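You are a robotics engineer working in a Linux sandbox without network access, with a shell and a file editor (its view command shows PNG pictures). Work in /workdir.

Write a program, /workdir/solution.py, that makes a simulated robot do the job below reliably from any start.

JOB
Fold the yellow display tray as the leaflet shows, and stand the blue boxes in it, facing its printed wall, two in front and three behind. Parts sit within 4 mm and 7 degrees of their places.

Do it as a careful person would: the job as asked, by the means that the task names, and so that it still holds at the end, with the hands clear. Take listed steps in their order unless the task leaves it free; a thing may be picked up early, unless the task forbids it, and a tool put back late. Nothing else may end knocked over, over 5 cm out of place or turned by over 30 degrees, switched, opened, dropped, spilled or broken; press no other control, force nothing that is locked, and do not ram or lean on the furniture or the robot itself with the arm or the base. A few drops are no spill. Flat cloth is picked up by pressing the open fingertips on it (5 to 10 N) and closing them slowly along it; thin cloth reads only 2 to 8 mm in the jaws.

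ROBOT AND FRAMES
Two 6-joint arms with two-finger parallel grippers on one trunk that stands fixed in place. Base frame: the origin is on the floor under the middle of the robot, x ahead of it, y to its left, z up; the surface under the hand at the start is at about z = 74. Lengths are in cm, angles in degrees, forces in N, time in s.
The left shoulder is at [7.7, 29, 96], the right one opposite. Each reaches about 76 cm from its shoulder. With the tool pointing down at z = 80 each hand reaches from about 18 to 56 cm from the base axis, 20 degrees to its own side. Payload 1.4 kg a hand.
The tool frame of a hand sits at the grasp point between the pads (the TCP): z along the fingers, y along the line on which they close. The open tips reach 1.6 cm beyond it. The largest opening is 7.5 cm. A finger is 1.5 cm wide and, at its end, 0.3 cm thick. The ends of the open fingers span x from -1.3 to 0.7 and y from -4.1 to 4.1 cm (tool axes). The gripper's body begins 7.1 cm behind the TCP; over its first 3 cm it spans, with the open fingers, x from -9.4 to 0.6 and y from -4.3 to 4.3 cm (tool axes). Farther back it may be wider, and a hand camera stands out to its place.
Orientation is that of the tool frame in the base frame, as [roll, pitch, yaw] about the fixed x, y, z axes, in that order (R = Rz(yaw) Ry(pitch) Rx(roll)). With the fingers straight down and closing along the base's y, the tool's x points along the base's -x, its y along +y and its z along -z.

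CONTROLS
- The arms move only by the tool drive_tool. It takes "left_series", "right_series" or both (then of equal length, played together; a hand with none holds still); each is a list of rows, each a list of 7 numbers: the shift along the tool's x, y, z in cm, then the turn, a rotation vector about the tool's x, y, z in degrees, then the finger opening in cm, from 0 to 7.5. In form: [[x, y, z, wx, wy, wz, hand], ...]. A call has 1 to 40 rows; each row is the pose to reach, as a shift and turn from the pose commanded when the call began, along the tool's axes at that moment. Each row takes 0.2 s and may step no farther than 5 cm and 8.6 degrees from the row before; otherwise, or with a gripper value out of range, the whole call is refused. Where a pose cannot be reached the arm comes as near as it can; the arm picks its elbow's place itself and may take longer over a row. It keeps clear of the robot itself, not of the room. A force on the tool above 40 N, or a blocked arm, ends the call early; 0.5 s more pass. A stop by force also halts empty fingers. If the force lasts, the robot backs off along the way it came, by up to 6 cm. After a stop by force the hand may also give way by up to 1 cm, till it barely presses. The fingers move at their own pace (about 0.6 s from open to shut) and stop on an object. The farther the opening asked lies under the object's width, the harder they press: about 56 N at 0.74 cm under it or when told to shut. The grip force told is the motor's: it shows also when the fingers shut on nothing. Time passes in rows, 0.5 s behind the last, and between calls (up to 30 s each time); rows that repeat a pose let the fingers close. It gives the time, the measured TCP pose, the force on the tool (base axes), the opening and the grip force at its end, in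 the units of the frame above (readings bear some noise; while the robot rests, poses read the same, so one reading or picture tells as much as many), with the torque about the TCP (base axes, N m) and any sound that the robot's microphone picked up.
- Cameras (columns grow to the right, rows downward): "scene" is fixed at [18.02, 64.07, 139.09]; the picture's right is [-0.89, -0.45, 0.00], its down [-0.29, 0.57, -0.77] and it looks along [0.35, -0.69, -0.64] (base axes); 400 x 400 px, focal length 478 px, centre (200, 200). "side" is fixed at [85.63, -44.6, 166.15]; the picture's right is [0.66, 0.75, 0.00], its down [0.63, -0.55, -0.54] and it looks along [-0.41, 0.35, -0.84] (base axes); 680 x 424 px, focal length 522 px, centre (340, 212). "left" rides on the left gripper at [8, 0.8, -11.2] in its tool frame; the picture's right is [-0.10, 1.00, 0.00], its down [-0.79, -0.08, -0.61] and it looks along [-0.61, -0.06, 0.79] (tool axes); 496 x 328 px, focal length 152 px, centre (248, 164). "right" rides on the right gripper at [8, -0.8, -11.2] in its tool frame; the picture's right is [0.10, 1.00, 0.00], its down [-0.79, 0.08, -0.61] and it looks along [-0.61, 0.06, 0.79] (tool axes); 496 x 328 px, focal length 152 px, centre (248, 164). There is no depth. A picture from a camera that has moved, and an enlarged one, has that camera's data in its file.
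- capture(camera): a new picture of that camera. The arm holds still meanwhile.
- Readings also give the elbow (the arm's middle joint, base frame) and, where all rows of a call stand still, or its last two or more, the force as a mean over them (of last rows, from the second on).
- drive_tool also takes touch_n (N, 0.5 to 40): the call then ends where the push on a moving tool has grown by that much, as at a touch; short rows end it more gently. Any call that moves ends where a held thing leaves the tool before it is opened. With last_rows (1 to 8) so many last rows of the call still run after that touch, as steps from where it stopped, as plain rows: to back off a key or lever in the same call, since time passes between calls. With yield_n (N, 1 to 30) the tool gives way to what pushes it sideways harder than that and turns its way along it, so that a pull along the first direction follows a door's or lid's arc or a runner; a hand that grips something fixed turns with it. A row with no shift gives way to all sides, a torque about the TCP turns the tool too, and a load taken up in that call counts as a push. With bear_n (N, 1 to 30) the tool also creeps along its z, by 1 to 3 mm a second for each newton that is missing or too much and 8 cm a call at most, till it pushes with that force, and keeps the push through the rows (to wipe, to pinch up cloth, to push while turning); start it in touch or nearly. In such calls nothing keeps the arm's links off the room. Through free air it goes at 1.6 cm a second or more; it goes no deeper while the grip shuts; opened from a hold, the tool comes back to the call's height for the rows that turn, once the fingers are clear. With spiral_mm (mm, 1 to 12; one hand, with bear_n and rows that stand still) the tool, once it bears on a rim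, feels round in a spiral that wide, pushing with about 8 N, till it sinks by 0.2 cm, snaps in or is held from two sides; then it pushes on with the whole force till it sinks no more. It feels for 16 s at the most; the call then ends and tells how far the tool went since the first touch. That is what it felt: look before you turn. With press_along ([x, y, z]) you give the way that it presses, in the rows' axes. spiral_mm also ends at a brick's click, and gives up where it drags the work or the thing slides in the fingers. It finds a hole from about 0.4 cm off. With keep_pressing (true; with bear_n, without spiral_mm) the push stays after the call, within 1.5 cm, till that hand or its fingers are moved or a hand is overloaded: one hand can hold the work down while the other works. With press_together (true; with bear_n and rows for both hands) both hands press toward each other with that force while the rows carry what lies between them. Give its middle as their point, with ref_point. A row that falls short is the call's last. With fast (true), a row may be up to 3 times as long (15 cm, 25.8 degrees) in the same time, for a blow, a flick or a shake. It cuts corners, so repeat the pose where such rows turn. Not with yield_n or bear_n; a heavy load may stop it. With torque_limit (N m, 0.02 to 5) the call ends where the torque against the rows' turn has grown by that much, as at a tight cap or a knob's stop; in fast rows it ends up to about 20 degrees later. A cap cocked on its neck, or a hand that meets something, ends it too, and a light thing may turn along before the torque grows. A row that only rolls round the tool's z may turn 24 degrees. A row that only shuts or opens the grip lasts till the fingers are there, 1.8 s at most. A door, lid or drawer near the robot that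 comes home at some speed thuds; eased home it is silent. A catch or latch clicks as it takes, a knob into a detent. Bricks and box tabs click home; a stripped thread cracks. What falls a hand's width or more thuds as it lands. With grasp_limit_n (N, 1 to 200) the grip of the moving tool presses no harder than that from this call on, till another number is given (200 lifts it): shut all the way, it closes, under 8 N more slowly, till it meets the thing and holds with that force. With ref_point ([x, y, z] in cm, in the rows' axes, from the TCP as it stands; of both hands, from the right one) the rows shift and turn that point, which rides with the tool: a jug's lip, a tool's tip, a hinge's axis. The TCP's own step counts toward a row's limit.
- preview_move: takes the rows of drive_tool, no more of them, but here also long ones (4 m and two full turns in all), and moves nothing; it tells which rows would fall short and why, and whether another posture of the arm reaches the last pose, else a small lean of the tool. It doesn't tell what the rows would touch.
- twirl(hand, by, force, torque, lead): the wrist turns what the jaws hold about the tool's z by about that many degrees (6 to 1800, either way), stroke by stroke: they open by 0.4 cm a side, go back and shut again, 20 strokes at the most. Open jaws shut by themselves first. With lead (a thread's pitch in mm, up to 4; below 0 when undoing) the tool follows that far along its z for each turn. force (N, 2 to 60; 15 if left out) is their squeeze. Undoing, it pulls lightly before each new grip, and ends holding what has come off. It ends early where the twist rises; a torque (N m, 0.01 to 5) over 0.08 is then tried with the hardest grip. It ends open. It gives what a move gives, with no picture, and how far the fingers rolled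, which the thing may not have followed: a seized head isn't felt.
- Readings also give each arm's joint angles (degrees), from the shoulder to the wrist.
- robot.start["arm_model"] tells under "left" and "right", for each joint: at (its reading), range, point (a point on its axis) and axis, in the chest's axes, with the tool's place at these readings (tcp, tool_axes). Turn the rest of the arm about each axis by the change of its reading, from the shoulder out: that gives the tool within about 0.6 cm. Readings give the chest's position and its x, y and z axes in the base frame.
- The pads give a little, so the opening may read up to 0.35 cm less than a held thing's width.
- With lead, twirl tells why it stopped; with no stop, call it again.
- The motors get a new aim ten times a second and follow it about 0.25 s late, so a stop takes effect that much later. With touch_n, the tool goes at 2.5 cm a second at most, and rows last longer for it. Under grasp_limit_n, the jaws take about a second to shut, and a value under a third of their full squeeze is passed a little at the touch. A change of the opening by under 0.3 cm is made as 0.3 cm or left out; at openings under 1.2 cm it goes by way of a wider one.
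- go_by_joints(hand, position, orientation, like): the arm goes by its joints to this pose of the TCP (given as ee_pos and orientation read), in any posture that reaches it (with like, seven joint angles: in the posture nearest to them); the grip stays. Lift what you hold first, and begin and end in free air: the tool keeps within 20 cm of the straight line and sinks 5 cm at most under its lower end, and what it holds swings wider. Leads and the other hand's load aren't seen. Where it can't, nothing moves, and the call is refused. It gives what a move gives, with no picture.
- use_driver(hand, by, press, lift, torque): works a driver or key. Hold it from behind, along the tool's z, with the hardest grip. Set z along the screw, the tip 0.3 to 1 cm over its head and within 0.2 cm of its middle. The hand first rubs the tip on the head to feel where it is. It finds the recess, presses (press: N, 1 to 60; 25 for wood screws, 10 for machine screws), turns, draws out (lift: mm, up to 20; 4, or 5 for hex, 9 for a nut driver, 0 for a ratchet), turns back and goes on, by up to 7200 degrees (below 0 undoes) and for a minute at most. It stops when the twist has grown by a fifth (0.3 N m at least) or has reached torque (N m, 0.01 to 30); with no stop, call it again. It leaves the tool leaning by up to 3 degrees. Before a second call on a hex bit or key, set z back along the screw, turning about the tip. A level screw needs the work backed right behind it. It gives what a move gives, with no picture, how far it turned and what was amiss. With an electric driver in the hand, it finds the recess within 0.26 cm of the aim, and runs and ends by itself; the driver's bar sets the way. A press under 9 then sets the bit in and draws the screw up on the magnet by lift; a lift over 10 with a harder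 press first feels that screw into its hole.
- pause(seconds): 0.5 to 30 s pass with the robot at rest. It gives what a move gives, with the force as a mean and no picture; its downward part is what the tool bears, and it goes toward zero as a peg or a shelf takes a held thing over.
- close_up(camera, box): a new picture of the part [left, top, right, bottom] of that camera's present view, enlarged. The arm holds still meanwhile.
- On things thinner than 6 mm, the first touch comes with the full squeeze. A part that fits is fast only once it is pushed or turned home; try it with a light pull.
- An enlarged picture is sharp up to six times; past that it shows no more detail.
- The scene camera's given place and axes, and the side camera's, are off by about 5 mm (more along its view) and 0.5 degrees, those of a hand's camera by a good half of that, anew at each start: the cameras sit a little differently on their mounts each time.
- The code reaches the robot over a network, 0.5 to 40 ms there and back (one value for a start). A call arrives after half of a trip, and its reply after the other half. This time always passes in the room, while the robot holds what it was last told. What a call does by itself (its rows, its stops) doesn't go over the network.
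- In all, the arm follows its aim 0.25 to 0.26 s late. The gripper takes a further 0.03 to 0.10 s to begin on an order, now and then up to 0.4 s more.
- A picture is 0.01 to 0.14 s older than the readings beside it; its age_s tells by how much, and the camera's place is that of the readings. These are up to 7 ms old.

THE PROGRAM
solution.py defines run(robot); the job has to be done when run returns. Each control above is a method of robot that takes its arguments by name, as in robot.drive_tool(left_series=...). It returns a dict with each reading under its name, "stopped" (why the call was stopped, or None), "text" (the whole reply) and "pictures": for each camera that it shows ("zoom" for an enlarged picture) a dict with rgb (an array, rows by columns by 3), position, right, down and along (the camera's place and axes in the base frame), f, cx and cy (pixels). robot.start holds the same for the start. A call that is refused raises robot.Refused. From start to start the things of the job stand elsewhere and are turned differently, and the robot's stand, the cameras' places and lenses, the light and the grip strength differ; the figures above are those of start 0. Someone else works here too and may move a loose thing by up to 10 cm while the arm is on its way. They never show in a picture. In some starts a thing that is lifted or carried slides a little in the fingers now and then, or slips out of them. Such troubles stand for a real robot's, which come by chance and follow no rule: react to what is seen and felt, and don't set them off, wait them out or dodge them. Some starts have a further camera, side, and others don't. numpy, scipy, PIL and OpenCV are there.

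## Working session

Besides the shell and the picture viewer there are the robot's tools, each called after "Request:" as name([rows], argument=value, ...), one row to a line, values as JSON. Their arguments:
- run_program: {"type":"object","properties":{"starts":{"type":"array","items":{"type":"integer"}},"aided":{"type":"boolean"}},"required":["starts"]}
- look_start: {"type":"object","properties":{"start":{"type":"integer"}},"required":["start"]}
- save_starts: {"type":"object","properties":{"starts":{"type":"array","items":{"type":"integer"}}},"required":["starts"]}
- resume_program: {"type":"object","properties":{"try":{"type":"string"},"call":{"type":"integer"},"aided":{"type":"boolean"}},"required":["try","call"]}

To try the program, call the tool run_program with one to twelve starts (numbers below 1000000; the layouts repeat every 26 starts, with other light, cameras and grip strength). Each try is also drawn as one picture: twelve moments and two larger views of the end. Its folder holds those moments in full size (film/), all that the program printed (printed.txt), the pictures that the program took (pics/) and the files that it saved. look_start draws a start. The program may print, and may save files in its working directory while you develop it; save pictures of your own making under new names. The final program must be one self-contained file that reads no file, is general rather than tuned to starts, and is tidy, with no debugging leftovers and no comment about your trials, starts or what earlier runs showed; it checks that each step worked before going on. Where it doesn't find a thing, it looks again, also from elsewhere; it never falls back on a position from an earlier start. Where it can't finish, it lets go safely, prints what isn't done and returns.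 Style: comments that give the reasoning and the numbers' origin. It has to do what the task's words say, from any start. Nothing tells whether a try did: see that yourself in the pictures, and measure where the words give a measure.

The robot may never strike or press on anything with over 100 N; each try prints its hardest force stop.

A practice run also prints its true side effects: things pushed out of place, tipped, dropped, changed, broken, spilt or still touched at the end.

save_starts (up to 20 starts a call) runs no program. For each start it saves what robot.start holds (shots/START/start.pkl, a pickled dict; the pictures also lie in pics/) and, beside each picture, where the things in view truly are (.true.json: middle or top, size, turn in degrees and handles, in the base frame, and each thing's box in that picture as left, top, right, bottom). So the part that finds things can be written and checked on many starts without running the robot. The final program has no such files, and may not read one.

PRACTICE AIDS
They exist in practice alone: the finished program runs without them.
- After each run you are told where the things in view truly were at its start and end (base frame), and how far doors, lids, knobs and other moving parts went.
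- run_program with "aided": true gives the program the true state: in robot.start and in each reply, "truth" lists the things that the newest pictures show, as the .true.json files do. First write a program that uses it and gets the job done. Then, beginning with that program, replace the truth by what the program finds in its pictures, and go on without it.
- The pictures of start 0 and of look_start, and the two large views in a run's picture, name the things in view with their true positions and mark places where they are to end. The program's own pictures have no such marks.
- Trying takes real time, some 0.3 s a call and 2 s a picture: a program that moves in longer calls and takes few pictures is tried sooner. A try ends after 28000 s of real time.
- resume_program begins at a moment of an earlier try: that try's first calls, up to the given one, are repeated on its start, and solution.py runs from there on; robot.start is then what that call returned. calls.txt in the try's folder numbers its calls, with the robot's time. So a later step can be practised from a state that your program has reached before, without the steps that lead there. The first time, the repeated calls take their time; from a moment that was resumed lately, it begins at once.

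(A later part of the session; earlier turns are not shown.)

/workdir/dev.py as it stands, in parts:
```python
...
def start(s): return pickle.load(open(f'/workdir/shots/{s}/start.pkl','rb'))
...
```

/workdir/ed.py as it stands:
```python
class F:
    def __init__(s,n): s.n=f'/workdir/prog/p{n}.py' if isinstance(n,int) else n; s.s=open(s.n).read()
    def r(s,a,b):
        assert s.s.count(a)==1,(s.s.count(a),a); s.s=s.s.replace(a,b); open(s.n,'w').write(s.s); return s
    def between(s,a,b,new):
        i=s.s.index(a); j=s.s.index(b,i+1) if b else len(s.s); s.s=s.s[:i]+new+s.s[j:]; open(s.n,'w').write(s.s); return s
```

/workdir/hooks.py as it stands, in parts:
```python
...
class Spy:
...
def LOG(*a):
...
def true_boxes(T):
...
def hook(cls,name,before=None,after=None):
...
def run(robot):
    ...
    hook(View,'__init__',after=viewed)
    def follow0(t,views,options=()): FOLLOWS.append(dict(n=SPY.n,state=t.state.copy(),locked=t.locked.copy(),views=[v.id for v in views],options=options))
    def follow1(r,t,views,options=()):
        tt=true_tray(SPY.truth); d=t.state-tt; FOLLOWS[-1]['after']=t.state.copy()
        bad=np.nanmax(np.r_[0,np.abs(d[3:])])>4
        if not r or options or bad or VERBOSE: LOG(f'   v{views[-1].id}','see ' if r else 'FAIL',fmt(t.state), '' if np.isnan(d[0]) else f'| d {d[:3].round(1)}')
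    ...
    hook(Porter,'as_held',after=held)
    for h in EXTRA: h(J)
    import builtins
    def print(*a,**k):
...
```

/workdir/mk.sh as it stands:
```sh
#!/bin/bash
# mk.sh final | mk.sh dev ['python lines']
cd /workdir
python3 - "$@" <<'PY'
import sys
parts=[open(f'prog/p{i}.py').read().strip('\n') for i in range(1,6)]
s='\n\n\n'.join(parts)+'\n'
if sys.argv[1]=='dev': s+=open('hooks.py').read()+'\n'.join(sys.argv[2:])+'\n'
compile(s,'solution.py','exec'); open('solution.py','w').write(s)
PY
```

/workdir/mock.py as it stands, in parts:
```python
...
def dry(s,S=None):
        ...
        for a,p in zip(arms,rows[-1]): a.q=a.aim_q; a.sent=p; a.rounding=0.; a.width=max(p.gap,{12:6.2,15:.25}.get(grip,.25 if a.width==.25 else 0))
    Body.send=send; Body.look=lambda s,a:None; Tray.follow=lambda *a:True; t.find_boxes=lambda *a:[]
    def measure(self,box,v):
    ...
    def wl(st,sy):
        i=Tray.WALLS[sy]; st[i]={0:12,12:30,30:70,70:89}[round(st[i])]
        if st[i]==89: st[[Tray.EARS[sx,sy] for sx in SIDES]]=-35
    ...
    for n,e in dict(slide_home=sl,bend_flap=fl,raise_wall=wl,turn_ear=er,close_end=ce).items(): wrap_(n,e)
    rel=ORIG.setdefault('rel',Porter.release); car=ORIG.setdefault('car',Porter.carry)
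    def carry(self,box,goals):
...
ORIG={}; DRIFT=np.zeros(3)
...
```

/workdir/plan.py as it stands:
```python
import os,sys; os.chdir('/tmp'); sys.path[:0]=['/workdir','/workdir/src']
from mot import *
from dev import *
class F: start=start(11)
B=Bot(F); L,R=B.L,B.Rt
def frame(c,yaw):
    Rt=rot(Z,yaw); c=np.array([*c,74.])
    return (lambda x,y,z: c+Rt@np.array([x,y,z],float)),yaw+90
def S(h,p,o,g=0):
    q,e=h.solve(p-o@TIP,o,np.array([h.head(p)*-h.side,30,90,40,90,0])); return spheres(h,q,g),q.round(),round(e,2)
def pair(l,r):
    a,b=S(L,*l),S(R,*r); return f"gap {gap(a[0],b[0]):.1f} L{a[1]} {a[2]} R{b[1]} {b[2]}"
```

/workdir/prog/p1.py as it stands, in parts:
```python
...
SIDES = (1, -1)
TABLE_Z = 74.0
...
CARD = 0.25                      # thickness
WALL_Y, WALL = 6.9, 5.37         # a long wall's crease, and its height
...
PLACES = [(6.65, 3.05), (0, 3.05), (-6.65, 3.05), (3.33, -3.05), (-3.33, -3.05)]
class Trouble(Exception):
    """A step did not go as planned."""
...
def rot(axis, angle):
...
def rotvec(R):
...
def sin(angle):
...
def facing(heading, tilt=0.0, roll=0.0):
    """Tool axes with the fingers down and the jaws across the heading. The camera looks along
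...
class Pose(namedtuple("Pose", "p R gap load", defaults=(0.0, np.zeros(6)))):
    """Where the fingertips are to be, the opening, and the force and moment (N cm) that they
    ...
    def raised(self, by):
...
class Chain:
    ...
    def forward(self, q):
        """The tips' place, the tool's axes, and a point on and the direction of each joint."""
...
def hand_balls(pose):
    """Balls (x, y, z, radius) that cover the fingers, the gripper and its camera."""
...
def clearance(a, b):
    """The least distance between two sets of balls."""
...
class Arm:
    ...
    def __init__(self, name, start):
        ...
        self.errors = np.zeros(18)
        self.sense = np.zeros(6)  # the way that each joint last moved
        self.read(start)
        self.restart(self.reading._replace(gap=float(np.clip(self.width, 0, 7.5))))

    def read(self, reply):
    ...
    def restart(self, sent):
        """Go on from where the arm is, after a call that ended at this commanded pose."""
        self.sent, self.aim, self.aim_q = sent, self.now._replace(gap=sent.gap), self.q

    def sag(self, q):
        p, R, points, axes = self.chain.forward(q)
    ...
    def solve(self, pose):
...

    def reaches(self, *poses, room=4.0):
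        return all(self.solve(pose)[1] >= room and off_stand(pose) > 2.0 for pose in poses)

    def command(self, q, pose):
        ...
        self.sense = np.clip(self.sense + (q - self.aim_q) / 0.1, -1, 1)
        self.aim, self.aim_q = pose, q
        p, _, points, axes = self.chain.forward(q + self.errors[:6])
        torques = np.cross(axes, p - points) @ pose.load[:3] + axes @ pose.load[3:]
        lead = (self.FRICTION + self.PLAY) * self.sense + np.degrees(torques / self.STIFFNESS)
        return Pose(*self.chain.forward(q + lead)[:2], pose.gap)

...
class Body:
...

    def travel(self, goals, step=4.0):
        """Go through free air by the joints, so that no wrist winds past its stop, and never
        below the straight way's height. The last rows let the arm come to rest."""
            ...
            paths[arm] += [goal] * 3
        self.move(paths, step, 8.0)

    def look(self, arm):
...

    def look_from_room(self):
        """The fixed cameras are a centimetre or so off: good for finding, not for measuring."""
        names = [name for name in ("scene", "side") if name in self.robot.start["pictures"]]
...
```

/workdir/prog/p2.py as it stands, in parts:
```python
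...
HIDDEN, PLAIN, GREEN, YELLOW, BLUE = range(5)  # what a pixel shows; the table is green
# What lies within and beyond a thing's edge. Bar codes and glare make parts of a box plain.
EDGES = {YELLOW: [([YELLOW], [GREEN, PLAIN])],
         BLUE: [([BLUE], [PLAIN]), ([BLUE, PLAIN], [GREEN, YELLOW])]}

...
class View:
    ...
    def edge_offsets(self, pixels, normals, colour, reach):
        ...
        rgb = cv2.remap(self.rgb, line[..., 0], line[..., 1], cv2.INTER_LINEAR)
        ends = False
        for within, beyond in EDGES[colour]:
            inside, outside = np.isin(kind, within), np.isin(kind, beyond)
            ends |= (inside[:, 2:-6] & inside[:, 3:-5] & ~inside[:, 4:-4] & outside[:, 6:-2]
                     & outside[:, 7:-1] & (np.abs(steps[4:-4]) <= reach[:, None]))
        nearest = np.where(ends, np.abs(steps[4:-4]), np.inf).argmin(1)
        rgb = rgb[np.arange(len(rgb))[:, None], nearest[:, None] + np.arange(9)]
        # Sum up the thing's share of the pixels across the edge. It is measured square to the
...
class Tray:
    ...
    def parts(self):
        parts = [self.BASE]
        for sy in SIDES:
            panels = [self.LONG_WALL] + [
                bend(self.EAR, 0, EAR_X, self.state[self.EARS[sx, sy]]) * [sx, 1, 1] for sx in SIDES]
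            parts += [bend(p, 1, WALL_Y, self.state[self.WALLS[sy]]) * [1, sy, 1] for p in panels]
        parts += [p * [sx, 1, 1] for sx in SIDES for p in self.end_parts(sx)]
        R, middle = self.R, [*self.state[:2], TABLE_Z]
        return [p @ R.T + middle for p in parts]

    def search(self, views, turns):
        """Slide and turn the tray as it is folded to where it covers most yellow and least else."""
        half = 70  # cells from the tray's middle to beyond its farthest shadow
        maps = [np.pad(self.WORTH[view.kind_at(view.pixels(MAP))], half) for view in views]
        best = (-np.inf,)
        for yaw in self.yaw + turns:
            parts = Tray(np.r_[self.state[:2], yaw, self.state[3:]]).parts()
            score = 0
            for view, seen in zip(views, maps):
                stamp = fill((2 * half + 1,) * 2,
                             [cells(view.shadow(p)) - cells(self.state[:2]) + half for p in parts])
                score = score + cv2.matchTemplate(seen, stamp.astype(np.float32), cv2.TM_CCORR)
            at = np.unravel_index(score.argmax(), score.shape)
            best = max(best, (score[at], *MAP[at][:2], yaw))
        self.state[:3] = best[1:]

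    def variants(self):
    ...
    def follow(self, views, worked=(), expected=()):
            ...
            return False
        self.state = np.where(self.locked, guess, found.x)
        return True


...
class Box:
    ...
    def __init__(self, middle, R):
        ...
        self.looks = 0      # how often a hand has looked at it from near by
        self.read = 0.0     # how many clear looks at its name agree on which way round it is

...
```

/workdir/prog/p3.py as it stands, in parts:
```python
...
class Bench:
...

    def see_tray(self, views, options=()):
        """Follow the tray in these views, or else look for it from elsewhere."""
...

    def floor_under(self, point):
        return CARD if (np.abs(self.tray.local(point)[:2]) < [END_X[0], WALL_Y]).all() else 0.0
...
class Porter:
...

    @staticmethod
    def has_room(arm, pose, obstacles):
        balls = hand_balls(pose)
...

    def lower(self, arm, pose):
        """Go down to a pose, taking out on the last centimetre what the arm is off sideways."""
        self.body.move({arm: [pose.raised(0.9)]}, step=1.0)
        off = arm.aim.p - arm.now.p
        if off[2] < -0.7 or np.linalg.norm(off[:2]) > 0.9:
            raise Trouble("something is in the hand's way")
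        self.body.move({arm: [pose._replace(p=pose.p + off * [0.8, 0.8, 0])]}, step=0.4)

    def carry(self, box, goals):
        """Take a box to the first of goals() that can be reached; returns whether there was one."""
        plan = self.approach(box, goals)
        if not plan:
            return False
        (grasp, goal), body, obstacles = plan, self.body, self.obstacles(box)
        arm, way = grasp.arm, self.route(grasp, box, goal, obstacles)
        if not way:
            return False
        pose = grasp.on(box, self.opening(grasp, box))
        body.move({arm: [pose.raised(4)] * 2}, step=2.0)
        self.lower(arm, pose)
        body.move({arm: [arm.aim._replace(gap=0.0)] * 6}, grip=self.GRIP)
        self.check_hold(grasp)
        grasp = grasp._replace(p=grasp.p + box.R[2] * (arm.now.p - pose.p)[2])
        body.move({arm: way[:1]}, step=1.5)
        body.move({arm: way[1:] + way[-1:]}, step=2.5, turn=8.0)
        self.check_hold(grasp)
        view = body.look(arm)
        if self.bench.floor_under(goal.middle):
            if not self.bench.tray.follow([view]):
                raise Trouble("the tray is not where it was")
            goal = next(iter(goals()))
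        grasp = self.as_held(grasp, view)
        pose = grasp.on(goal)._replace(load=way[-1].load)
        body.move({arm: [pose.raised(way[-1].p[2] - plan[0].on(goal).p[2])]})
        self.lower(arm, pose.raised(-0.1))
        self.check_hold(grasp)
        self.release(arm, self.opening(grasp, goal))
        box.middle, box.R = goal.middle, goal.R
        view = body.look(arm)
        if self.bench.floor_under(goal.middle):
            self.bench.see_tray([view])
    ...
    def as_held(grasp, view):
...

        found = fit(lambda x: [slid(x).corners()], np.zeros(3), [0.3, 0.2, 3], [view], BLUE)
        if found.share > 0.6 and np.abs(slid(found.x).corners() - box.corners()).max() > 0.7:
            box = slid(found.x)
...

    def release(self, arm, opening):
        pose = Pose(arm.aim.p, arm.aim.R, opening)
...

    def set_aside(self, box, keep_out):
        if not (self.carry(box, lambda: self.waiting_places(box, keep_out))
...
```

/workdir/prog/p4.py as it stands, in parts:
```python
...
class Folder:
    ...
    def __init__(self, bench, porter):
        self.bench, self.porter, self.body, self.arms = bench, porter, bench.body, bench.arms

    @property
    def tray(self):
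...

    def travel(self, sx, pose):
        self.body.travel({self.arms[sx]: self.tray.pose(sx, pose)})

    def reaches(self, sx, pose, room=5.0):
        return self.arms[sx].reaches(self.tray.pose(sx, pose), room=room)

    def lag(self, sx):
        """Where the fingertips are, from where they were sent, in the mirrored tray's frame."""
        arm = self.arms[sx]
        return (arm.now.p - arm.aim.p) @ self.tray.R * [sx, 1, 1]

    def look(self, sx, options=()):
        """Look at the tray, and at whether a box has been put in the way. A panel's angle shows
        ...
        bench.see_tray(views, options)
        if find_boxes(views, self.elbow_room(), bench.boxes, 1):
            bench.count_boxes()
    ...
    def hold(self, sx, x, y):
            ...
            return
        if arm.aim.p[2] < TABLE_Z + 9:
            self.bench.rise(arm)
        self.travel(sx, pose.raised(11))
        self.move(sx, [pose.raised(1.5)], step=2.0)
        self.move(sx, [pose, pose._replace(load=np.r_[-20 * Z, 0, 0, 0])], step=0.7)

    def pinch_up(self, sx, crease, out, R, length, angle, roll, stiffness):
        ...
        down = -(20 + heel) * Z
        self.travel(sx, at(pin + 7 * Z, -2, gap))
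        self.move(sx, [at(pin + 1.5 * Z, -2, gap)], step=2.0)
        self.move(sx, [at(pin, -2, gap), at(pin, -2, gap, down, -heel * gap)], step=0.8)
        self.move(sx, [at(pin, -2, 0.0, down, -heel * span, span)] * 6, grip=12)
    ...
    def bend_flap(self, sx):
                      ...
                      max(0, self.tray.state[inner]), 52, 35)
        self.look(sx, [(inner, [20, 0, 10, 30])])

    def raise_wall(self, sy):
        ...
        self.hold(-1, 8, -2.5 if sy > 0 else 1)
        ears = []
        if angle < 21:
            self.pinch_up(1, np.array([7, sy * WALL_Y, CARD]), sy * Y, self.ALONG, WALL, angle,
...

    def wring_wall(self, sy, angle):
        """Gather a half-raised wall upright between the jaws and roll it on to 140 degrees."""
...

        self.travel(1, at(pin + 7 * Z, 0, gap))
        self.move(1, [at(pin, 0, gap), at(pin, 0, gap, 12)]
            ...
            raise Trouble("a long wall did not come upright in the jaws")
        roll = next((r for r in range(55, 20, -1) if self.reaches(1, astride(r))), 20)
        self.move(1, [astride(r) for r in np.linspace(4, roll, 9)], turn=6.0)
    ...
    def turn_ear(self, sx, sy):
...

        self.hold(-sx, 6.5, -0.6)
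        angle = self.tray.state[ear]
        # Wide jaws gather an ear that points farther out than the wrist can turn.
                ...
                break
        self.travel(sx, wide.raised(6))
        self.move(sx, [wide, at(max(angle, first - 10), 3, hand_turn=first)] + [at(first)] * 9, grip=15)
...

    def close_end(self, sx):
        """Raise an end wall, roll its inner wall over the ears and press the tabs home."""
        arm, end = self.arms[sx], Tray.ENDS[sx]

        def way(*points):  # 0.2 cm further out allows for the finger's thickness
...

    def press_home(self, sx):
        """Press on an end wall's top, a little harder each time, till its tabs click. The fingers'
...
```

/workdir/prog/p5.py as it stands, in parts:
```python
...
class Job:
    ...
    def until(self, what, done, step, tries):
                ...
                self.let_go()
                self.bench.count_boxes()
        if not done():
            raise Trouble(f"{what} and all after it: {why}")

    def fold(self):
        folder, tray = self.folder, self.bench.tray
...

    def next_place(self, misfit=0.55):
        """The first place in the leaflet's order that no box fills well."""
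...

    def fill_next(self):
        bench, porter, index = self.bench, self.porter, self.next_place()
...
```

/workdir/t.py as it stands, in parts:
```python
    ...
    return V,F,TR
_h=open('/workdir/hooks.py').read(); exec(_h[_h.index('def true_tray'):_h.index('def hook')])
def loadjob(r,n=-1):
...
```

View /workdir/pics/m.png

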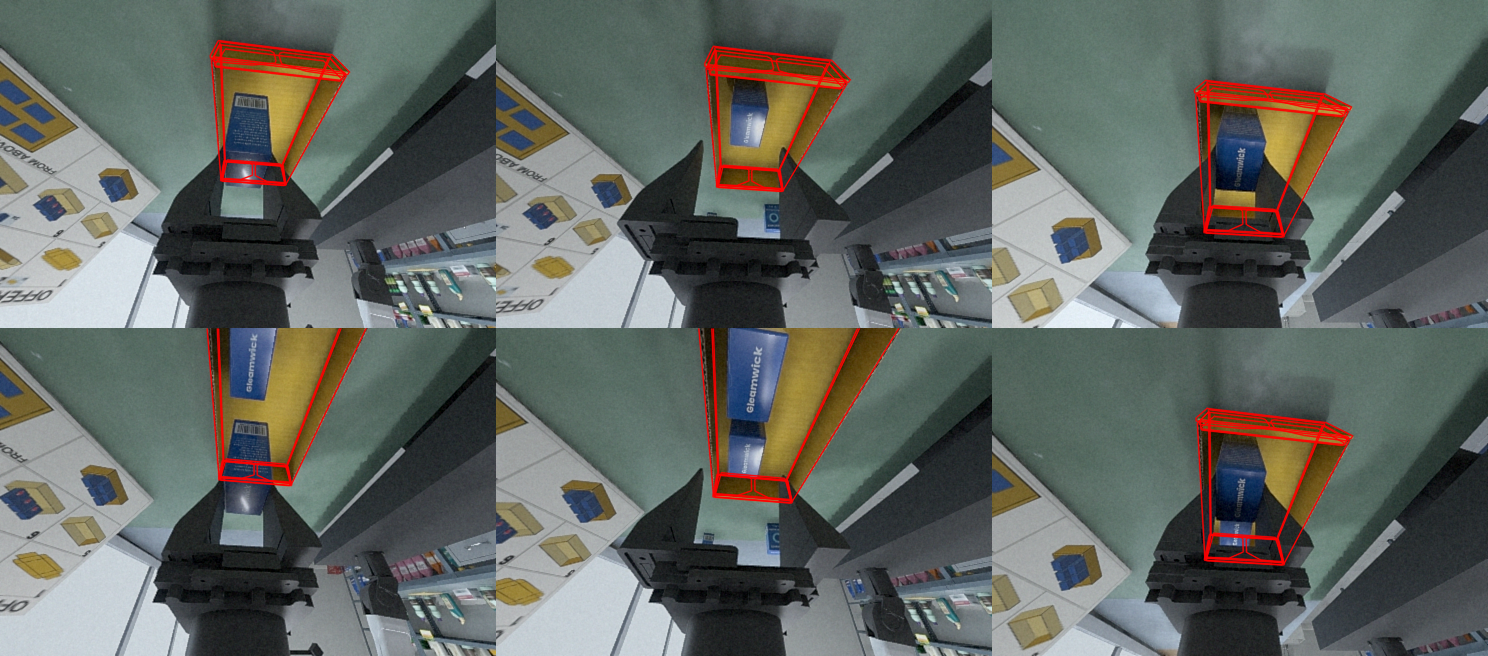

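```bash
cd /workdir && export OMP_NUM_THREADS=1 OPENBLAS_NUM_THREADS=1 && python3 - <<'E'
from ed import F
f=F(1)
f.r('''        self.sense = np.zeros(6)  # the way that each joint last moved
''','''        self.sense = np.zeros(6)  # the way that each joint last moved
        self.trim = np.zeros(6)   # what Body.settle added to the command; it fades with motion
''')
f.r('''        self.aim, self.aim_q = pose, q
''','''        self.trim *= np.exp(-np.abs(q - self.aim_q).max() / 10)
        self.aim, self.aim_q = pose, q
''')
f.r("self.chain.forward(q + lead)[:2]","self.chain.forward(q + lead + self.trim)[:2]")
f.r('''self.now._replace(gap=sent.gap), self.q
''','''self.now._replace(gap=sent.gap), self.q
        self.trim *= 0
''')
f.r('''    def travel(self, goals, step=4.0):
        """Go through free air by the joints,''','''    def settle(self, arm, within):
        """Friction leaves the tips up to 5 mm off their aim: trim the command till they are within
        so many cm. A joint that has to turn back gets only part of the lead that its friction
        needs, so that it creeps up to its angle and does not hunt."""
        for _ in range(7):
            now = arm.now
            if not within < np.abs(arm.aim.p - now.p).max() < 1.2:
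                return
            change = arm.solve(now._replace(p=arm.aim.p))[0] - arm.solve(now)[0]
            back = change * arm.sense < -0.05 - arm.PLAY
            arm.sense[back] *= -1
            arm.trim += 0.9 * change - 0.9 * arm.FRICTION * arm.sense * back
            self.move({arm: [arm.aim]})

    def travel(self, goals, step=4.0):
        """Take empty hands through the air by the joints,''')
f.r('''        """Take empty hands through the air by the joints, so that no wrist winds past its stop, and never
        below the straight way's height. The last rows let the arm come to rest."""''','''        """Take empty hands through the air by the joints, so that no wrist winds past its stop,
        and never below the straight way's height. The last rows let the arm come to rest."""''')
f.r("self.move(paths, step, 8.0)","self.move(paths, step, 8.0, grip=40)")
f.between("\n    def look_from_room(self):",None,"")

f=F(2)
f.r('''        self.state = np.where(self.locked, guess, found.x)
        return True
''','''        # Untouched creases keep their angles unless the change is plain, so noise cannot add up.
        kept = self.locked | (spread == 2) & (np.abs(found.x - guess) < 8)
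        self.state = np.where(kept, guess, found.x)
        return True
''')
f.r('''        self.read = 0.0     #''','''        self.placings = 0   # how often it has been stood in the tray
        self.read = 0.0     #''')

f=F(3)
f.between("    def see_tray(self","    def floor_under",'''    def see_tray(self, views, *change):
        """Follow the tray in these views, or else look for it from elsewhere."""
        if not (self.tray.follow(views, *change) or self.tray.follow(self.tour(LOOKS[2:5:2]), *change)):
            raise Trouble("the tray was lost from sight")

''')
f.between("    def lower(self, arm, pose):","    @staticmethod\n    def check_hold",'''    def lower(self, arm, pose):
        self.body.move({arm: [pose]})
        off = arm.now.p - pose.p
        if off[2] > 0.9 or np.linalg.norm(off[:2]) > 1.1:
            raise Trouble("something is in the hand's way")

    def carry(self, box, goals):
        """Take a box to the first of goals() that can be reached; returns whether there was one."""
        plan = self.approach(box, goals)
        way = plan and self.route(plan[0], box, plan[1], self.obstacles(box))
        if not way:
            return False
        grasp, goal = self.pick(plan[0], box), plan[1]
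        arm, body = grasp.arm, self.body
        body.move({arm: way[:1]}, step=1.5)
        body.move({arm: way[1:] + way[-1:]}, step=2.5, turn=8.0)
        self.check_hold(grasp)
        try:
            goal = self.put(grasp, goal, goals)
        except Trouble:  # back to where it stood, which is the one place known to be free
            self.check_hold(grasp)
            body.move({arm: way[::-1]}, step=2.0, turn=8.0)
            raise
        box.middle, box.R = goal.middle, goal.R
        if self.bench.floor_under(goal.middle):
            box.placings += 1
            self.inspect(arm)
        elif not self.measure(box, body.look(arm)):
            raise Trouble("a box did not stay where it was put")
        return True

    def pick(self, grasp, box):
        """Close the jaws on a box; returns the grasp as it came out."""
        arm, pose = grasp.arm, grasp.on(box, self.opening(grasp, box))
        self.body.move({arm: [pose.raised(3.8)] * 2}, step=2.0)
        self.body.settle(arm, 0.25)
        self.lower(arm, pose)
        self.body.move({arm: [pose._replace(gap=0.0)] * 6}, grip=self.GRIP)
        self.check_hold(grasp)
        off = pose.R @ ((arm.now.p - pose.p) @ pose.R * [1, 0, 1])  # the jaws centre the box
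        return grasp._replace(p=grasp.p + off @ box.R)

    def put(self, grasp, goal, goals):
        """Set down a box that is held over its goal; returns the goal as last seen."""
        arm, view, inside = grasp.arm, self.body.look(grasp.arm), self.bench.floor_under(goal.middle)
        if inside:
            if not self.bench.tray.follow([view]) or goal.distance(goals()[0].corners()).max() > 0.8:
                raise Trouble("the tray is not where it was")
            goal = goals()[0]
        pose = self.as_held(grasp, view).on(goal)._replace(load=arm.aim.load)
        self.body.move({arm: [pose.raised(arm.aim.p[2] - pose.p[2])]})
        for height, within in ((0.9, 0.15), (0.25, 0.08)) if inside else ((0.9, 0.4),):
            self.lower(arm, pose.raised(height))
            self.body.settle(arm, within)
        self.check_hold(grasp)
        opened = Pose(pose.p, pose.R, self.opening(grasp, goal))
        self.body.move({arm: [pose] * 2 + [pose._replace(gap=opened.gap)] + [opened] * 2})
        self.body.move({arm: [opened.raised(3.5)] + [self.over(opened)._replace(gap=7.5)] * 3})
        return goal

    def inspect(self, arm):
        """Measure the tray and the boxes in it in one picture from straight above, so that the
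        camera's own errors cancel."""
        bench = self.bench
        poses = (bench.tray.pose(arm.sx, Pose(np.array([0, y, 11.5]), facing(90, tilt), 7.5))
                 for y in (11, 5, -1) for tilt in (20, 35))
        bench.reach_over(arm, next((pose for pose in poses if arm.reaches(pose)), arm.aim))
        view = self.body.look(arm)
        bench.see_tray([view])
        if not all([self.measure(box, view) for box in bench.boxes if bench.floor_under(box.middle)]):
            raise Trouble("a box in the tray is not where it was")

''')
f.between("    def release(self","    def set_aside","")
f.r('''[0.3, 0.2, 3], [view], BLUE)
''','''[0.3, 0.2, 3], [view], BLUE,
                    above=WALL + 0.5)
''')

f=F(2)
f.r('''         BLUE: [([BLUE], [PLAIN]), ([BLUE, PLAIN], [GREEN, YELLOW])]}''','''         BLUE: [([BLUE, PLAIN], [GREEN, YELLOW]), ([BLUE], [PLAIN])]}''')
f.r('''# What lies within and beyond a thing's edge. Bar codes and glare make parts of a box plain.''','''# What lies within and beyond a thing's edge, the surer first: bar codes and glare are plain too.''')
f.r('''        ends = False
''','''        ends = np.zeros((len(line), len(steps) - 8), bool)
''')
f.r('''& (np.abs(steps[4:-4]) <= reach[:, None]))
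''','''& (np.abs(steps[4:-4]) <= reach[:, None])
                     & ~ends.any(1, keepdims=True))
''')

f=F(4)
f.between("    def travel(self, sx, pose):","    def reaches",'''    def travel(self, sx, pose):
        """Go up from wherever the hand is, across above everything, and down to a pose."""
        arm, goal = self.arms[sx], self.tray.pose(sx, pose)
        if arm.aim.p[2] < TABLE_Z + 6.5:
            self.bench.rise(arm)
        self.body.travel({arm: goal.raised(max(0, OVER_BOXES - goal.p[2]))})
        if goal.p[2] < OVER_BOXES:
            self.body.move({arm: [goal]}, step=2.0)

''')
f.between("    def look(self, sx, options=()):","        if find_boxes(views",'''    def look(self, sx, *change):
        """Look at the tray, and at whether a box has been put in the way. A panel's angle shows
        only from beyond its edge, so the camera goes out over both corners of one end."""
        arm, bench, views = self.arms[sx], self.bench, []
        if arm.aim.p[2] < TABLE_Z + 6.5:
            bench.rise(arm)
        corners = [Pose(np.array([17.0, -1.5, 14.2]), facing(130, 22)),
                   Pose(np.array([15.2, 14.3, 14.3]), facing(175, 22, -15))]
        frame = self.tray if self.at_home(2) else Tray(HOME)
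        for pose in sorted((frame.pose(sx, corner) for corner in corners),
                           key=lambda pose: -np.trace(pose.R.T @ arm.aim.R)):
            self.body.travel({arm: pose})
            views.append(self.body.look(arm))
        bench.see_tray(views, *change)
''')
f.r('''        if arm.aim.p[2] < TABLE_Z + 9:
            self.bench.rise(arm)
        self.travel(sx, pose.raised(11))
        self.move(sx, [pose.raised(1.5)], step=2.0)
''','''        self.travel(sx, pose.raised(1.5))
''')
f.r('''        self.travel(sx, at(pin + 7 * Z, -2, gap))
        self.move(sx, [at(pin + 1.5 * Z, -2, gap)], step=2.0)
''','''        self.travel(sx, at(pin + 1.5 * Z, -2, gap))
''')
f.r("self.look(sx, [(inner, [20, 0, 10, 30])])","self.look(sx, [inner], 22)")
f.between("        ears = []\n","    def wring_wall",'''        if angle < PINCH_TO or self.jammed and angle < 45:
            self.jammed = False
            self.pinch_up(1, np.array([7, sy * WALL_Y, CARD]), sy * Y, self.ALONG, WALL, angle,
                          28 if angle < 6 else 52, 55)
            self.look(1, [wall], angle + 13)
        elif angle < 58:
            self.wring_wall(sy, angle)
            self.look(1, [wall], angle if self.jammed else 68)
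        else:
            self.press_wall_over(sy, angle)
            ears = [Tray.EARS[sx, sy] for sx in SIDES]  # the end flaps push them out
            self.look(1, [wall] + ears, (88, -30, -30))

'''.replace("PINCH_TO","21"))
f.r('''bench.body, bench.arms
''','''bench.body, bench.arms
        self.jammed = False  # whether a long wall was last found too low to be gathered
''')
f.between("        self.travel(1, at(pin + 7 * Z, 0, gap))","        roll = next((r for r in range(55",'''        # The wall's edge sticks to the pad, so the hand has to rise with it, and then slide down.
        rise = 0.8 * WALL * (1 - sin(angle))
        self.travel(1, at(pin + 2 * Z, 0, gap))
        self.move(1, [at(pin, 0, gap), at(pin, 0, gap, 12)]
                  + [at(pin + 0.4 * out + up * rise * Z, turn, g, push) for g, turn, up, push in zip(
                      np.linspace(gap - 1.5, 0.6, 8), (4, 8, 10, 10, 10, 8, 6, 4),
                      (0, 0.2, 0.45, 0.65, 0.8, 0.9, 1, 1), (12, 9, 6, 3, 1, 0, 0, 0))]
                  + [at(pin + 0.4 * out + rise * Z, 4, 0.6)] * 2
                  + [at(pin + 0.5 * out + 0.5 * Z, 4, 0.6, 5)] * 2, grip=40)
        self.jammed = self.arms[1].width > 1.5
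        if self.jammed:
            self.move(1, [at(pin + rise * Z, 0, 0.6)] + [at(pin + rise * Z, 0, gap)] * 3
                      + [at(pin + 7 * Z, 0, gap)])
            return
''')
f.between("        self.travel(sx, wide.raised(6))","    def close_end",'''        self.travel(sx, wide.raised(4))
        self.move(sx, [wide, at(max(angle, first - 10), 3, hand_turn=first)] + [at(first)] * 9, grip=15)
        # Once it is over the card, an ear hardly shows. If it is lost, the next try starts farther in.
        expected = 84
        for stage in (np.linspace(max(first, 15), 90, 6), (105, 120, 140, 162)):
            self.move(sx, [at(turn, bent=0.4 * turn + 9) for turn in stage])
            if not 0.1 < arm.width < 0.8:
                expected = min(first + 35, 65)
                break
        self.move(sx, [at(turn, bent=max(0, turn - 80)) for turn in np.linspace(stage[-1], 85, 7)]
                  + [at(83, 2.5)] * 3 + [at(83, 2.5).raised(6)])
        self.look(sx, [ear], expected)

''')
f.between("        self.hold(-sx, 6.5, -0.6)\n        if self.tray.state[end[0]] < 80:","    def press_home",'''        for sy in SIDES:
            if self.tray.state[Tray.EARS[sx, sy]] < 70 and self.tray.state[end[0]] < 15:
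                self.turn_ear(sx, sy)
        self.hold(-sx, 6.5, -0.6)
        if self.tray.state[end[0]] < 80:
            self.travel(sx, *way((12.5, 2.5, 35, 0, 0, 0)))
            self.move(sx, way((12.5, 0.7, 35, 0, 0, 0), *self.LIFT))
            self.move(sx, way(*self.BREAK))
            self.move(sx, way(*self.ROLL))
            self.move(sx, way(*self.SQUEEZE))
            caught = 0.6 < arm.width < 1.3  # three layers of card and the play between them
            self.body.move({arm: [arm.now._replace(gap=0.3)] * 2})  # unload before letting go
            height = self.tray.local(arm.now.p)[2]
            self.move(sx, way(*[(-2, height, 0, 3.5, 0, 0)] * 2, (-2, 12, 0, 3.5, 0, 0)))
            self.look(sx, end, (90, 75, 105) if caught else (50, 50, 55))
        if self.tray.state[end[0]] < 15:  # ears that stand out over it wedge an end wall down
            self.tray.state[ears] = np.minimum(self.tray.state[ears], 65)
        elif self.tray.state[end[0]] >= 80:
            if self.press_home(sx):
                held = end + ears + list(Tray.WALLS.values()) * int(self.tray.locked.any())
                self.tray.state[held], self.tray.locked[held] = 90, True
            self.look(sx)

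''')
f.r('''        arm, end = self.arms[sx], Tray.ENDS[sx]
''','''        arm, end, ears = self.arms[sx], Tray.ENDS[sx], [Tray.EARS[sx, sy] for sy in SIDES]
''')

f=F(5)
f.r('''                self.bench.count_boxes()
        if not done():''','''                self.bench.count_boxes()
                for sx in SIDES:
                    if not self.bench.tray.locked[Tray.ENDS[sx][0]]:
                        self.folder.look(sx)
        if not done():''')
f.between("    def next_place(self","    def fill_next",'''    def next_place(self):
        """The first place in the leaflet's order that no box fills well. The rest of what is
        allowed is a margin for the measurement; it shrinks as a box is set down again and again."""
        return next((index for index in range(len(PLACES))
                     if all(self.misfit(box, index) > min(0.5 + 0.07 * box.placings, 0.8)
                            for box in self.bench.boxes)), None)

''')
f=F('hooks.py')
f.r("def follow0(t,views,options=()):","def follow0(t,views,worked=(),expected=()):").r("options=options))","worked=list(worked),expected=list(np.broadcast_to(expected,len(worked)))))").r("def follow1(r,t,views,options=()):","def follow1(r,t,views,options=(),expected=()):")
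f.r("np.abs(d[3:])])>4","np.abs(d[3:])])>7.5")
f.r("    for h in EXTRA","""    def settled(r,b,arm,within):
        n=SPY.n-S0[0]; off=arm.now.p-arm.aim.p
        if VERBOSE or np.abs(off).max()>2*within: LOG('   settle',within,n,S0[1],'->',off,'trim',arm.trim)
    S0=[0,0]
    def settling(b,arm,within): S0[:]=SPY.n,arm.now.p-arm.aim.p
    hook(Body,'settle',settling,settled)
    for h in EXTRA""")
f=F('mock.py')
f.r("rel=ORIG.setdefault('rel',Porter.release); ","")
f.r("Body.send=send;","Body.send=send; Body.settle=lambda *a:None;")
f.r("{0:12,12:30,30:70,70:89}","{0:12,12:33,33:70,70:89}")
E
python3 mock.py 0 1 2 3 4 5; python3 - <<'E'
from t import *
V,F,TR=loadrun('067_start2')
for i in (80,83,89,92,95,98,101):
    v=V[i]; f=[f for f in F if i in f['views']][0]; T=Tray(f['after']); h=T.local(v.hand.p)
    t=min(true_boxes(v.truth),key=lambda t:np.linalg.norm(t[0]-h)); b=Box(T.point(t[0]),rot(Z,T.yaw+t[1]))
    b.middle-=v.hand.R[:,1]*((b.middle-v.hand.p)@v.hand.R[:,1])
    o=[]
    for d,a in (((0,0,0),0),((0,0,1),0),((.8,0,0),0),((0,0,0),12)):
        R=rot(v.hand.R[:,1],a); c=Box(v.hand.p+R@(b.middle-v.hand.p)+T.R@d,R@b.R)
        g=Grasp(None,c.R.T@(v.hand.p-c.middle),c.R.T@v.hand.R,3.6); r=Porter.as_held(g,v).holding(v.hand)
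        o.append(f'{((r.middle-b.middle)@T.R)[::2]} {rotvec(r.R@b.R.T)@v.hand.R[:,1]:.0f}')
    print(i,*o)
E
```

```text
0 5s 722s | r0(46,-30)>(53,-34) SLIDE l30(43,27)>(60,24) r0(38,-33)>(38,-44) END r20(53,-34)>T l20(60,24)>T l20(54,29)>T r20(38,-44)>T r42(68,-26)>(53,-28) r20(53,-28)>T
1 5s 740s | r0(39,-26)>(52,-38) l0(37,23)>(29,30) SLIDE l0(50,31)>(20,32) r0(48,-29)>(44,-44) END r30(60,-25)>(53,-26) r20(53,-26)>T l20(29,30)>T l20(20,32)>T r20(52,-38)>T r20(44,-44)>T
2 5s 716s | r0(41,-24)>(53,-34) l0(36,28)>(29,30) SLIDE r15(50,-22)>(58,-24) END r20(58,-24)>T l20(29,30)>T l20(52,39)>T r20(53,-34)>T r42(67,-24)>(53,-26) r20(53,-26)>T
3 5s 721s | r0(40,-24)>(52,-36) r0(32,-21)>(24,-32) SLIDE l0(45,35)>(29,32) END r20(56,-25)>T r20(24,-32)>T l20(29,32)>T r20(52,-36)>T l30(65,30)>(53,30) l20(53,30)>T
4 5s 739s | l0(34,26)>(29,30) r0(33,-25)>(24,-32) SLIDE l0(50,34)>(20,32) r0(42,-32)>(52,-36) END r20(24,-32)>T l20(29,30)>T l20(20,32)>T r20(52,-36)>T r42(70,-22)>(53,-26) r20(53,-26)>T
5 5s 713s | r0(41,-28)>(41,-44) SLIDE l0(49,30)>(56,28) END r20(51,-32)>T l20(56,28)>T l42(70,24)>(53,26) l20(53,26)>T r42(67,-24)>(53,-26) r20(53,-26)>T r20(41,-44)>T
80 [-0.38  0.  ] -0 [0.37 0.28] -4 [-0.38  0.  ] -0 [-0.35 -0.03] 9
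83 [-0.03  0.  ] 0 [0. 1.] 0 [-0.03  0.  ] 0 [0.17 0.02] 12
89 [-0.  0.] -0 [0.59 0.31] -7 [0.29 0.06] -4 [0.16 0.04] 12
92 [0. 0.] -0 [1.14 1.  ] -0 [0.8 0. ] -0 [ 0.11 -0.02] 12
95 [ 0.03 -0.  ] 0 [0.1  1.02] 2 [ 0.02 -0.  ] 0 [0.15 0.03] 12
98 [0. 0.] 0 [0.04 1.01] 2 [0.02 0.17] 2 [0.14 0.03] 12
101 [0. 0.] -0 [0.   1.01] 2 [0.01 0.17] 2 [0.15 0.04] 12
```

```bash
cd /workdir && ./mk.sh dev 'RESUME=("067_start0",243)' 'MAXGO=3' 'VERBOSE=True'
```

```text
(no output)
```

Request:
resume_program(try="067_start0", call=243, aided=true)

```text
start 0: the program ran to its end; ended at 555 s after 46 calls; force stops 1, the hardest at 40 N; side effects: offer tray is still touched; offer tray left front ear is still touched; picture: runs/070_start0/film.png
truly, at the start (base frame, cm): yellow display tray middle [50.9, -3.4, 74.1], turned -59.0 degrees; cistern block box middle [43.1, 26.6, 78.1], turned -28.0 degrees; cistern block box middle [53.5, 29.0, 78.1], turned -102.0 degrees; cistern block box middle [38.4, -32.9, 78.1], turned -128.0 degrees; cistern block box middle [46.3, -30.3, 78.1], turned -74.0 degrees; cistern block box middle [68.0, -26.2, 78.1], turned 79.0 degrees; yellow display tray left inner wall middle [40.6, 13.6, 74.1], turned to 0.0 degrees (shut 90.0, open 0.0); yellow display tray left front ear middle [35.6, 3.7, 74.1], turned to 0.0 degrees (shut 90.0, open 0.0); yellow display tray left wall top middle [42.1, 11.1, 74.1], turned to 0.0 degrees (shut 90.0, open 0.0); yellow display tray left outer wall middle [43.7, 8.6, 74.1], turned to 0.0 degrees (shut 90.0, open 0.0); yellow display tray left back ear middle [51.7, 13.5, 74.1], turned to 0.0 degrees (shut 90.0, open 0.0); yellow display tray front wall middle [42.8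, -8.4, 74.1], turned to 0.0 degrees (shut 90.0, open 0.0); yellow display tray back wall middle [59.1, 1.6, 74.1], turned to 0.0 degrees (shut 90.0, open 0.0); yellow display tray right front ear middle [50.2, -20.3, 74.1], turned to 0.0 degrees (shut 90.0, open 0.0); yellow display tray right outer wall middle [58.2, -15.4, 74.1], turned to 0.0 degrees (shut 90.0, open 0.0)
truly, at the end (base frame, cm): yellow display tray middle [37.2, -1.6, 74.1], turned -92.0 degrees; cistern block box middle [62.1, 27.5, 78.1], turned -2.0 degrees; cistern block box middle [60.4, 12.5, 78.1], turned -19.0 degrees; cistern block box middle [38.6, -44.3, 78.1], turned 155.0 degrees; cistern block box middle [53.6, -34.1, 78.1], turned 175.0 degrees; cistern block box middle [68.0, -26.2, 78.1], turned 79.0 degrees; yellow display tray left front ear middle [32.3, 7.0, 76.7], turned to 148.3 degrees (shut 90.0, open 0.0); yellow display tray front wall middle [30.3, -1.3, 76.8], turned to 90.3 degrees (shut 90.0, open 0.0); yellow display tray right outer wall middle [36.7, -15.6, 74.2], turned to 0.2 degrees (shut 90.0, open 0.0); yellow display tray left outer wall middle [37.7, 12.4, 74.2], turned to 0.2 degrees (shut 90.0, open 0.0); yellow display tray right wall top middle [36.6, -18.6, 74.2], turned to -0.2 degrees (shut 90.0, open 0.0); yellow display tray right front ear middle [28.3, -14.9, 76.7], turned to -30.3 degrees (shut 90.0, open 0.0); yellow display tray back wall middle [44.2, -1.9, 76.8], turned to 87.5 degrees (shut 90.0, open 0.0); yellow display tray right back ear middle [45.4, -15.5, 76.6], turned to -33.8 degrees (shut 90.0, open 0.0); yellow display tray left wall top middle [37.9, 15.4, 74.2], turned to -0.1 degrees (shut 90.0, open 0.0); yellow display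 tray right inner wall middle [36.5, -21.3, 75.1], turned to 20.9 degrees (shut 90.0, open 0.0)
truly, parts that move: yellow display tray left inner wall turns from 90 (shut) to 0 (open) degrees: 0 at the start, 0 to 49.4 on the way, 20 at the end; yellow display tray left front ear turns from 90 (shut) to 0 (open) degrees: 0 at the start, -46.4 to 148.3 on the way, 148.3 at the end; yellow display tray left wall top turns from 90 (shut) to 0 (open) degrees: 0 at the start, -0.2 to 4.6 on the way, -0.1 at the end; yellow display tray left outer wall turns from 90 (shut) to 0 (open) degrees: 0 at the start, -0.1 to 0.5 on the way, 0.2 at the end; yellow display tray left back ear turns from 90 (shut) to 0 (open) degrees: 0 at the start, -42.2 to 0 on the way, -33.9 at the end; yellow display tray front wall turns from 90 (shut) to 0 (open) degrees: 0 at the start, 0 to 152.2 on the way, 90.3 at the end; yellow display tray back wall turns from 90 (shut) to 0 (open) degrees: 0 at the start, 0 to 151.1 on the way, 87.5 at the end; yellow display tray right front ear turns from 90 (shut) to 0 (open) degrees: 0 at the start, -46.4 to 0.1 on the way, -30.3 at the end
folding an ear in: the robot fell short of a pose; looking again
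Not done: the robot fell short of a pose
```

```bash
cd /workdir; cut -c1-170 runs/070_start0/out.txt | sed 's/trim.*//' | head -110
```

```text
 243     0 raise_wall -1
 252   481    v1 see  (36.3 -1.5 -91.5) W 55 90 E -1 -33 1 -35 R 2 -0 15 L 3 1 17 | d [-1.   0.2  1.5]
 252   481 raise_wall -1
 262   504    v3 see  (36.2 -1.5 -91.8) W 63 90 E -1 -33 1 -35 R 2 -0 15 L 3 1 17 | d [-1.1  0.2  1.2]
 262   504 raise_wall -1
 277   527    v5 see  (36.3 -1.5 -91.7) W 85 90 E -31 -33 -28 -35 R 2 -0 15 L 3 1 17 | d [-1.   0.2  1.3]
 277   527 turn_ear -1 -1
 287   554    TEXT left hand out of reach, approached as far as the arm can: row 13 (row 13: the arm would meet the other arm; short by 0.5 cm and 5.0 degrees)
 287   554 PRINT folding an ear in: the robot fell short of a pose; looking again
 287   554 LET GO
 288   555    TEXT right hand out of reach, approached as far as the arm can: row 1 (row 1: the arm would meet the other arm; short by 0.5 cm and 1.0 degrees)
 288   555 PRINT Not done: the robot fell short of a pose
 288   555 LET GO
 289   556    TEXT right hand out of reach, approached as far as the arm can: row 1 (row 1: the arm would meet the other arm; short by 2.8 cm and 5.0 degrees)
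 289   556 Traceback (most recent call last):
  File "solution.py", line 1701, in until
    step()
    ~~~~^^
  File "solution.py", line 1717, in <lambda>
    return lambda: (folder.make_room(), step(*sides))
                                        ~~~~^^^^^^^^
  File "solution.py", line 1836, in g
    r=f(*a,**k)
  File "solution.py", line 1612, in turn_ear
    self.move(sx, [at(turn, bent=0.4 * turn + 9) for turn in stage])
    ~~~~~~~~~^^^^^^^^^^^^^^^^^^^^^^^^^^^^^^^^^^^^^^^^^^^^^^^^^^^^^^^
  File "solution.py", line 1371, in move
    self.body.move({self.arms[sx]: [self.tray.pose(sx, pose) for pose in poses]}, **how)
    ~~~~~~~~~~~~~~^^^^^^^^^^^^^^^^^^^^^^^^^^^^^^^^^^^^^^^^^^^^^^^^^^^^^^^^^^^^^^^^^^^^^^
  File "solution.py", line 306, in move
    self.send(arms, [[arm.command(q, pose) for arm, q, pose in row] for row in plan], grip)
    ~~~~~~~~~^^^^^^^^^^^^^^^^^^^^^^^^^^^^^^^^^^^^^^^^^^^^^^^^^^^^^^^^^^^^^^^^^^^^^^^^^^^^^^
  File "solution.py", line 338, in send
    raise Trouble("the robot fell short of a pose")
<run_path>.Trouble: the robot fell short of a pose

During handling of the above exception, another exception occurred:

Traceback (most recent call last):
  File "solution.py", line 1772, in run
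    job.run()
    ~~~~~~~^^
  File "solution.py", line 1763, in run
    self.fold()
    ~~~~~~~~~^^
  File "solution.py", line 1726, in fold
    self.until("folding an ear in", lambda: tray.state[Tray.EARS[sx, sy]] > 70,
    ~~~~~~~~~~^^^^^^^^^^^^^^^^^^^^^^^^^^^^^^^^^^^^^^^^^^^^^^^^^^^^^^^^^^^^^^^^^
  File "solution.py", line 1705, in until
    self.let_go()
    ~~~~~~~~~~~^^
  File "solution.py", line 1836, in g
    r=f(*a,**k)
  File "solution.py", line 1691, in let_go
    bench.body.move({arm: [arm.now._replace(gap=arm.aim.gap)] + [arm.now._replace(gap=gap)] * 3})
    ~~~~~~~~~~~~~~~^^^^^^^^^^^^^^^^^^^^^^^^^^^^^^^^^^^^^^^^^^^^^^^^^^^^^^^^^^^^^^^^^^^^^^^^^^^^^^
  File "solution.py", line 306, in move
    self.send(arms, [[arm.command(q, pose) for arm, q, pose in row] for row in plan], grip)
    ~~~~~~~~~^^^^^^^^^^^^^^^^^^^^^^^^^^^^^^^^^^^^^^^^^^^^^^^^^^^^^^^^^^^^^^^^^^^^^^^^^^^^^^
  File "solution.py", line 338, in send
    raise Trouble("the robot fell short of a pose")
<run_path>.Trouble: the robot fell short of a pose

During handling of the above exception, another exception occurred:

Traceback (most recent call last):
  File "solution.py", line 1903, in run
    try: _run(SPY)
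         ~~~~^^^^^
  File "solution.py", line 1776, in run
    job.let_go()
    ~~~~~~~~~~^^
  File "solution.py", line 1836, in g
    r=f(*a,**k)
  File "solution.py", line 1691, in let_go
    bench.body.move({arm: [arm.now._replace(gap=arm.aim.gap)] + [arm.now._replace(gap=gap)] * 3})
    ~~~~~~~~~~~~~~~^^^^^^^^^^^^^^^^^^^^^^^^^^^^^^^^^^^^^^^^^^^^^^^^^^^^^^^^^^^^^^^^^^^^^^^^^^^^^^
  File "solution.py", line 306, in move
    self.send(arms, [[arm.command(q, pose) for arm, q, pose in row] for row in plan], grip)
    ~~~~~~~~~^^^^^^^^^^^^^^^^^^^^^^^^^^^^^^^^^^^^^^^^^^^^^^^^^^^^^^^^^^^^^^^^^^^^^^^^^^^^^^
  File "solution.py", line 338, in send
    raise Trouble("the robot fell short of a pose")
<run_path>.Trouble: the robot fell short of a pose

 289   556 END cpu 2
```

```bash
cd /workdir && export OMP_NUM_THREADS=1 && python3 - <<'E'
from t import *
V,F,TR=loadrun('070_start0'); J=loadjob('070_start0'); A=J.bench.arms
for n,t,stop,rep,T in TR:
    for a in A.values(): a.sense*=0; a.read(rep)
    c=clearance(*[a.balls(a.q,a.width) for a in A.values()]); d=clearance(*[hand_balls(a.reading) for a in A.values()])
    if d<3: print(n,round(c,1),round(d,1),[rep[a.name+'_wrist_force'] for a in A.values()],[J.bench.tray.local(a.now.p).round(1) for a in A.values()],stop and stop[:60])
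T=Tray(HOME)
for s in (0,1,2,4,7,9):
    E,st=pickle.load(open(f'runs/062_start{s}/cal.pkl','rb')); B,_=None,None
    r=Fake(); r.start=pickle.load(open(f'shots/{s}/start.pkl','rb')); B=Body(r)
    for a,e in zip(B.arms.values(),E): a.errors=e
    P={1:T.pose(1,Pose(np.array([6,0,3.]),facing(180,6))),-1:T.pose(-1,Pose(np.array([8,0,.3]),facing(90,5,15)))}
    N={k:Pose(*B.arms[k].chain.forward(B.arms[k].solve(p)[0])[:2]) for k,p in P.items()}
    print(s,round(clearance(*map(hand_balls,P.values())),1),round(clearance(*map(hand_balls,N.values())),1))
trace('070_start0',243,260,sides=(1,),cut='W')
E
```

```text
256 3.6 2.2 [[-6.3, -3.8, -0.1], [-0.4, -0.2, 21.8]] [array([ 6.8, -6.9,  0.8]), array([-8.2,  0.4, -0.1])] None
257 3.7 2.4 [[-0.8, -0.1, -0.6], [-0.7, 0.4, 0.6]] [array([ 6.7, -7.1,  0.8]), array([-7.9,  0.5,  0.4])] stopped in row 4 (right hand): the held thing left the tool;
268 4.0 2.8 [[-6.6, -2.1, 2.9], [0.1, 0.1, 23.0]] [array([ 5.7, -2.9,  3.7]), array([-8. ,  0.4, -0.2])] None
269 3.7 2.6 [[-5.3, -1.8, 6.2], [-0.6, -0.1, 23.1]] [array([ 5.7, -2.4,  3.2]), array([-8. ,  0.4, -0.2])] None
270 3.4 2.1 [[-6.3, -2.5, 12.9], [-0.2, 1.0, 23.0]] [array([ 5.7, -1.9,  2.7]), array([-8. ,  0.4, -0.2])] None
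271 3.3 1.9 [[-7.2, -0.3, 17.2], [0.1, 0.6, 23.0]] [array([ 5.7, -1.7,  2.3]), array([-8. ,  0.4, -0.2])] None
272 3.1 1.7 [[-4.2, -1.9, 18.2], [-0.9, 1.2, 24.2]] [array([ 5.7, -1.6,  2. ]), array([-8. ,  0.4, -0.2])] None
287 1.0 0.6 [[-0.8, -1.4, 20.8], [2.7, -4.3, 1.4]] [array([ 6.7, -1. , -0. ]), array([-5.9, -4.1,  2. ])] None
288 1.0 0.6 [[-0.3, -0.1, 21.4], [3.2, -3.7, 1.0]] [array([ 6.7, -1. , -0. ]), array([-5.9, -4.1,  2. ])] None
289 1.0 0.6 [[-0.4, 0.2, 22.5], [3.2, -3.4, 1.0]] [array([ 6.7, -1. , -0. ]), array([-5.9, -4.1,  2. ])] None
0 3.8 2.2
1 3.8 3.3
2 3.8 3.5
4 3.8 4.1
7 3.8 3.5
9 3.8 4.1
244 462 W 24 88 E 0 - 0 -34 R 0 -0 - L 0 -0 20 | [ 6.4 -9.4 11.5] w6.89 F[-1 -2 -1] 
245 463 W 24 88 E 0 - 0 -34 R 0 -0 - L 0 -0 20 | [ 6.6 -9.6  2.2] w6.89 F[-1  1  3] 
246 469 W 76 88 E 0 - 0 -34 R 0 -0 - L 0 -0 20 | [ 6.9 -8.1  3.3] w0.81 F[-4 -1 24] 
247 472 W 113 88 E 0 - 0 -34 R 0 -0 - L 0 -0 20 | [ 6.9 -6.   3.5] w0.78 F[-2 -2  9] 
248 476 W 57 88 E 0 - 0 -34 R 0 -0 - L 0 -0 20 | [ 6.6 -8.2  7.2] w2.52 F[ 1  0 -2] 
249 478 W 57 88 E - -34 0 -34 R - -0 21 L 0 -0 20 | [15.5 14.1 14.2] w0.00 F[-4  0  0] 
251 481 W 57 88 E 0 - 0 -34 R - -0 21 L 0 -0 20 | [17.  -1.5 14.2] w0.00 F[2 0 2] 
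253 484 W 57 88 E 0 - 0 -34 R 0 -0 - L 0 -0 20 | [ 6.5 -8.6 11.5] w5.07 F[-1 -2  0] 
254 485 W 57 88 E 0 - 0 -34 R 0 -0 - L 0 -0 20 | [ 6.4 -8.7  2.2] w5.07 F[0 0 2] 
255 491 W 89 88 E 0 - 0 -34 R 0 -0 - L 0 -0 20 | [ 6.5 -7.2  0.4] w0.57 F[0 0 4] 
256 494 W 125 88 E 0 - 0 -34 R 0 -0 - L 0 -0 20 | [ 6.7 -6.8  0.8] w0.62 F[-6 -4  0] 
257 496 W 112 88 E 0 - 0 -34 R 0 -0 - L 0 -0 20 | [ 6.5 -7.1  0.8] w0.60 F[-1  0 -1] stopped in row 4 (right hand): the held 
258 499 W 64 88 E 0 - 0 -34 R 0 -0 - L 0 -0 20 | [ 6.4 -7.9  7.2] w2.47 F[ 0 -1 -4] 
259 501 W 64 88 E - -34 0 -34 R - -0 21 L 0 -0 20 | [15.1 14.6 14.4] w0.00 F[-4  0 -1] 
```

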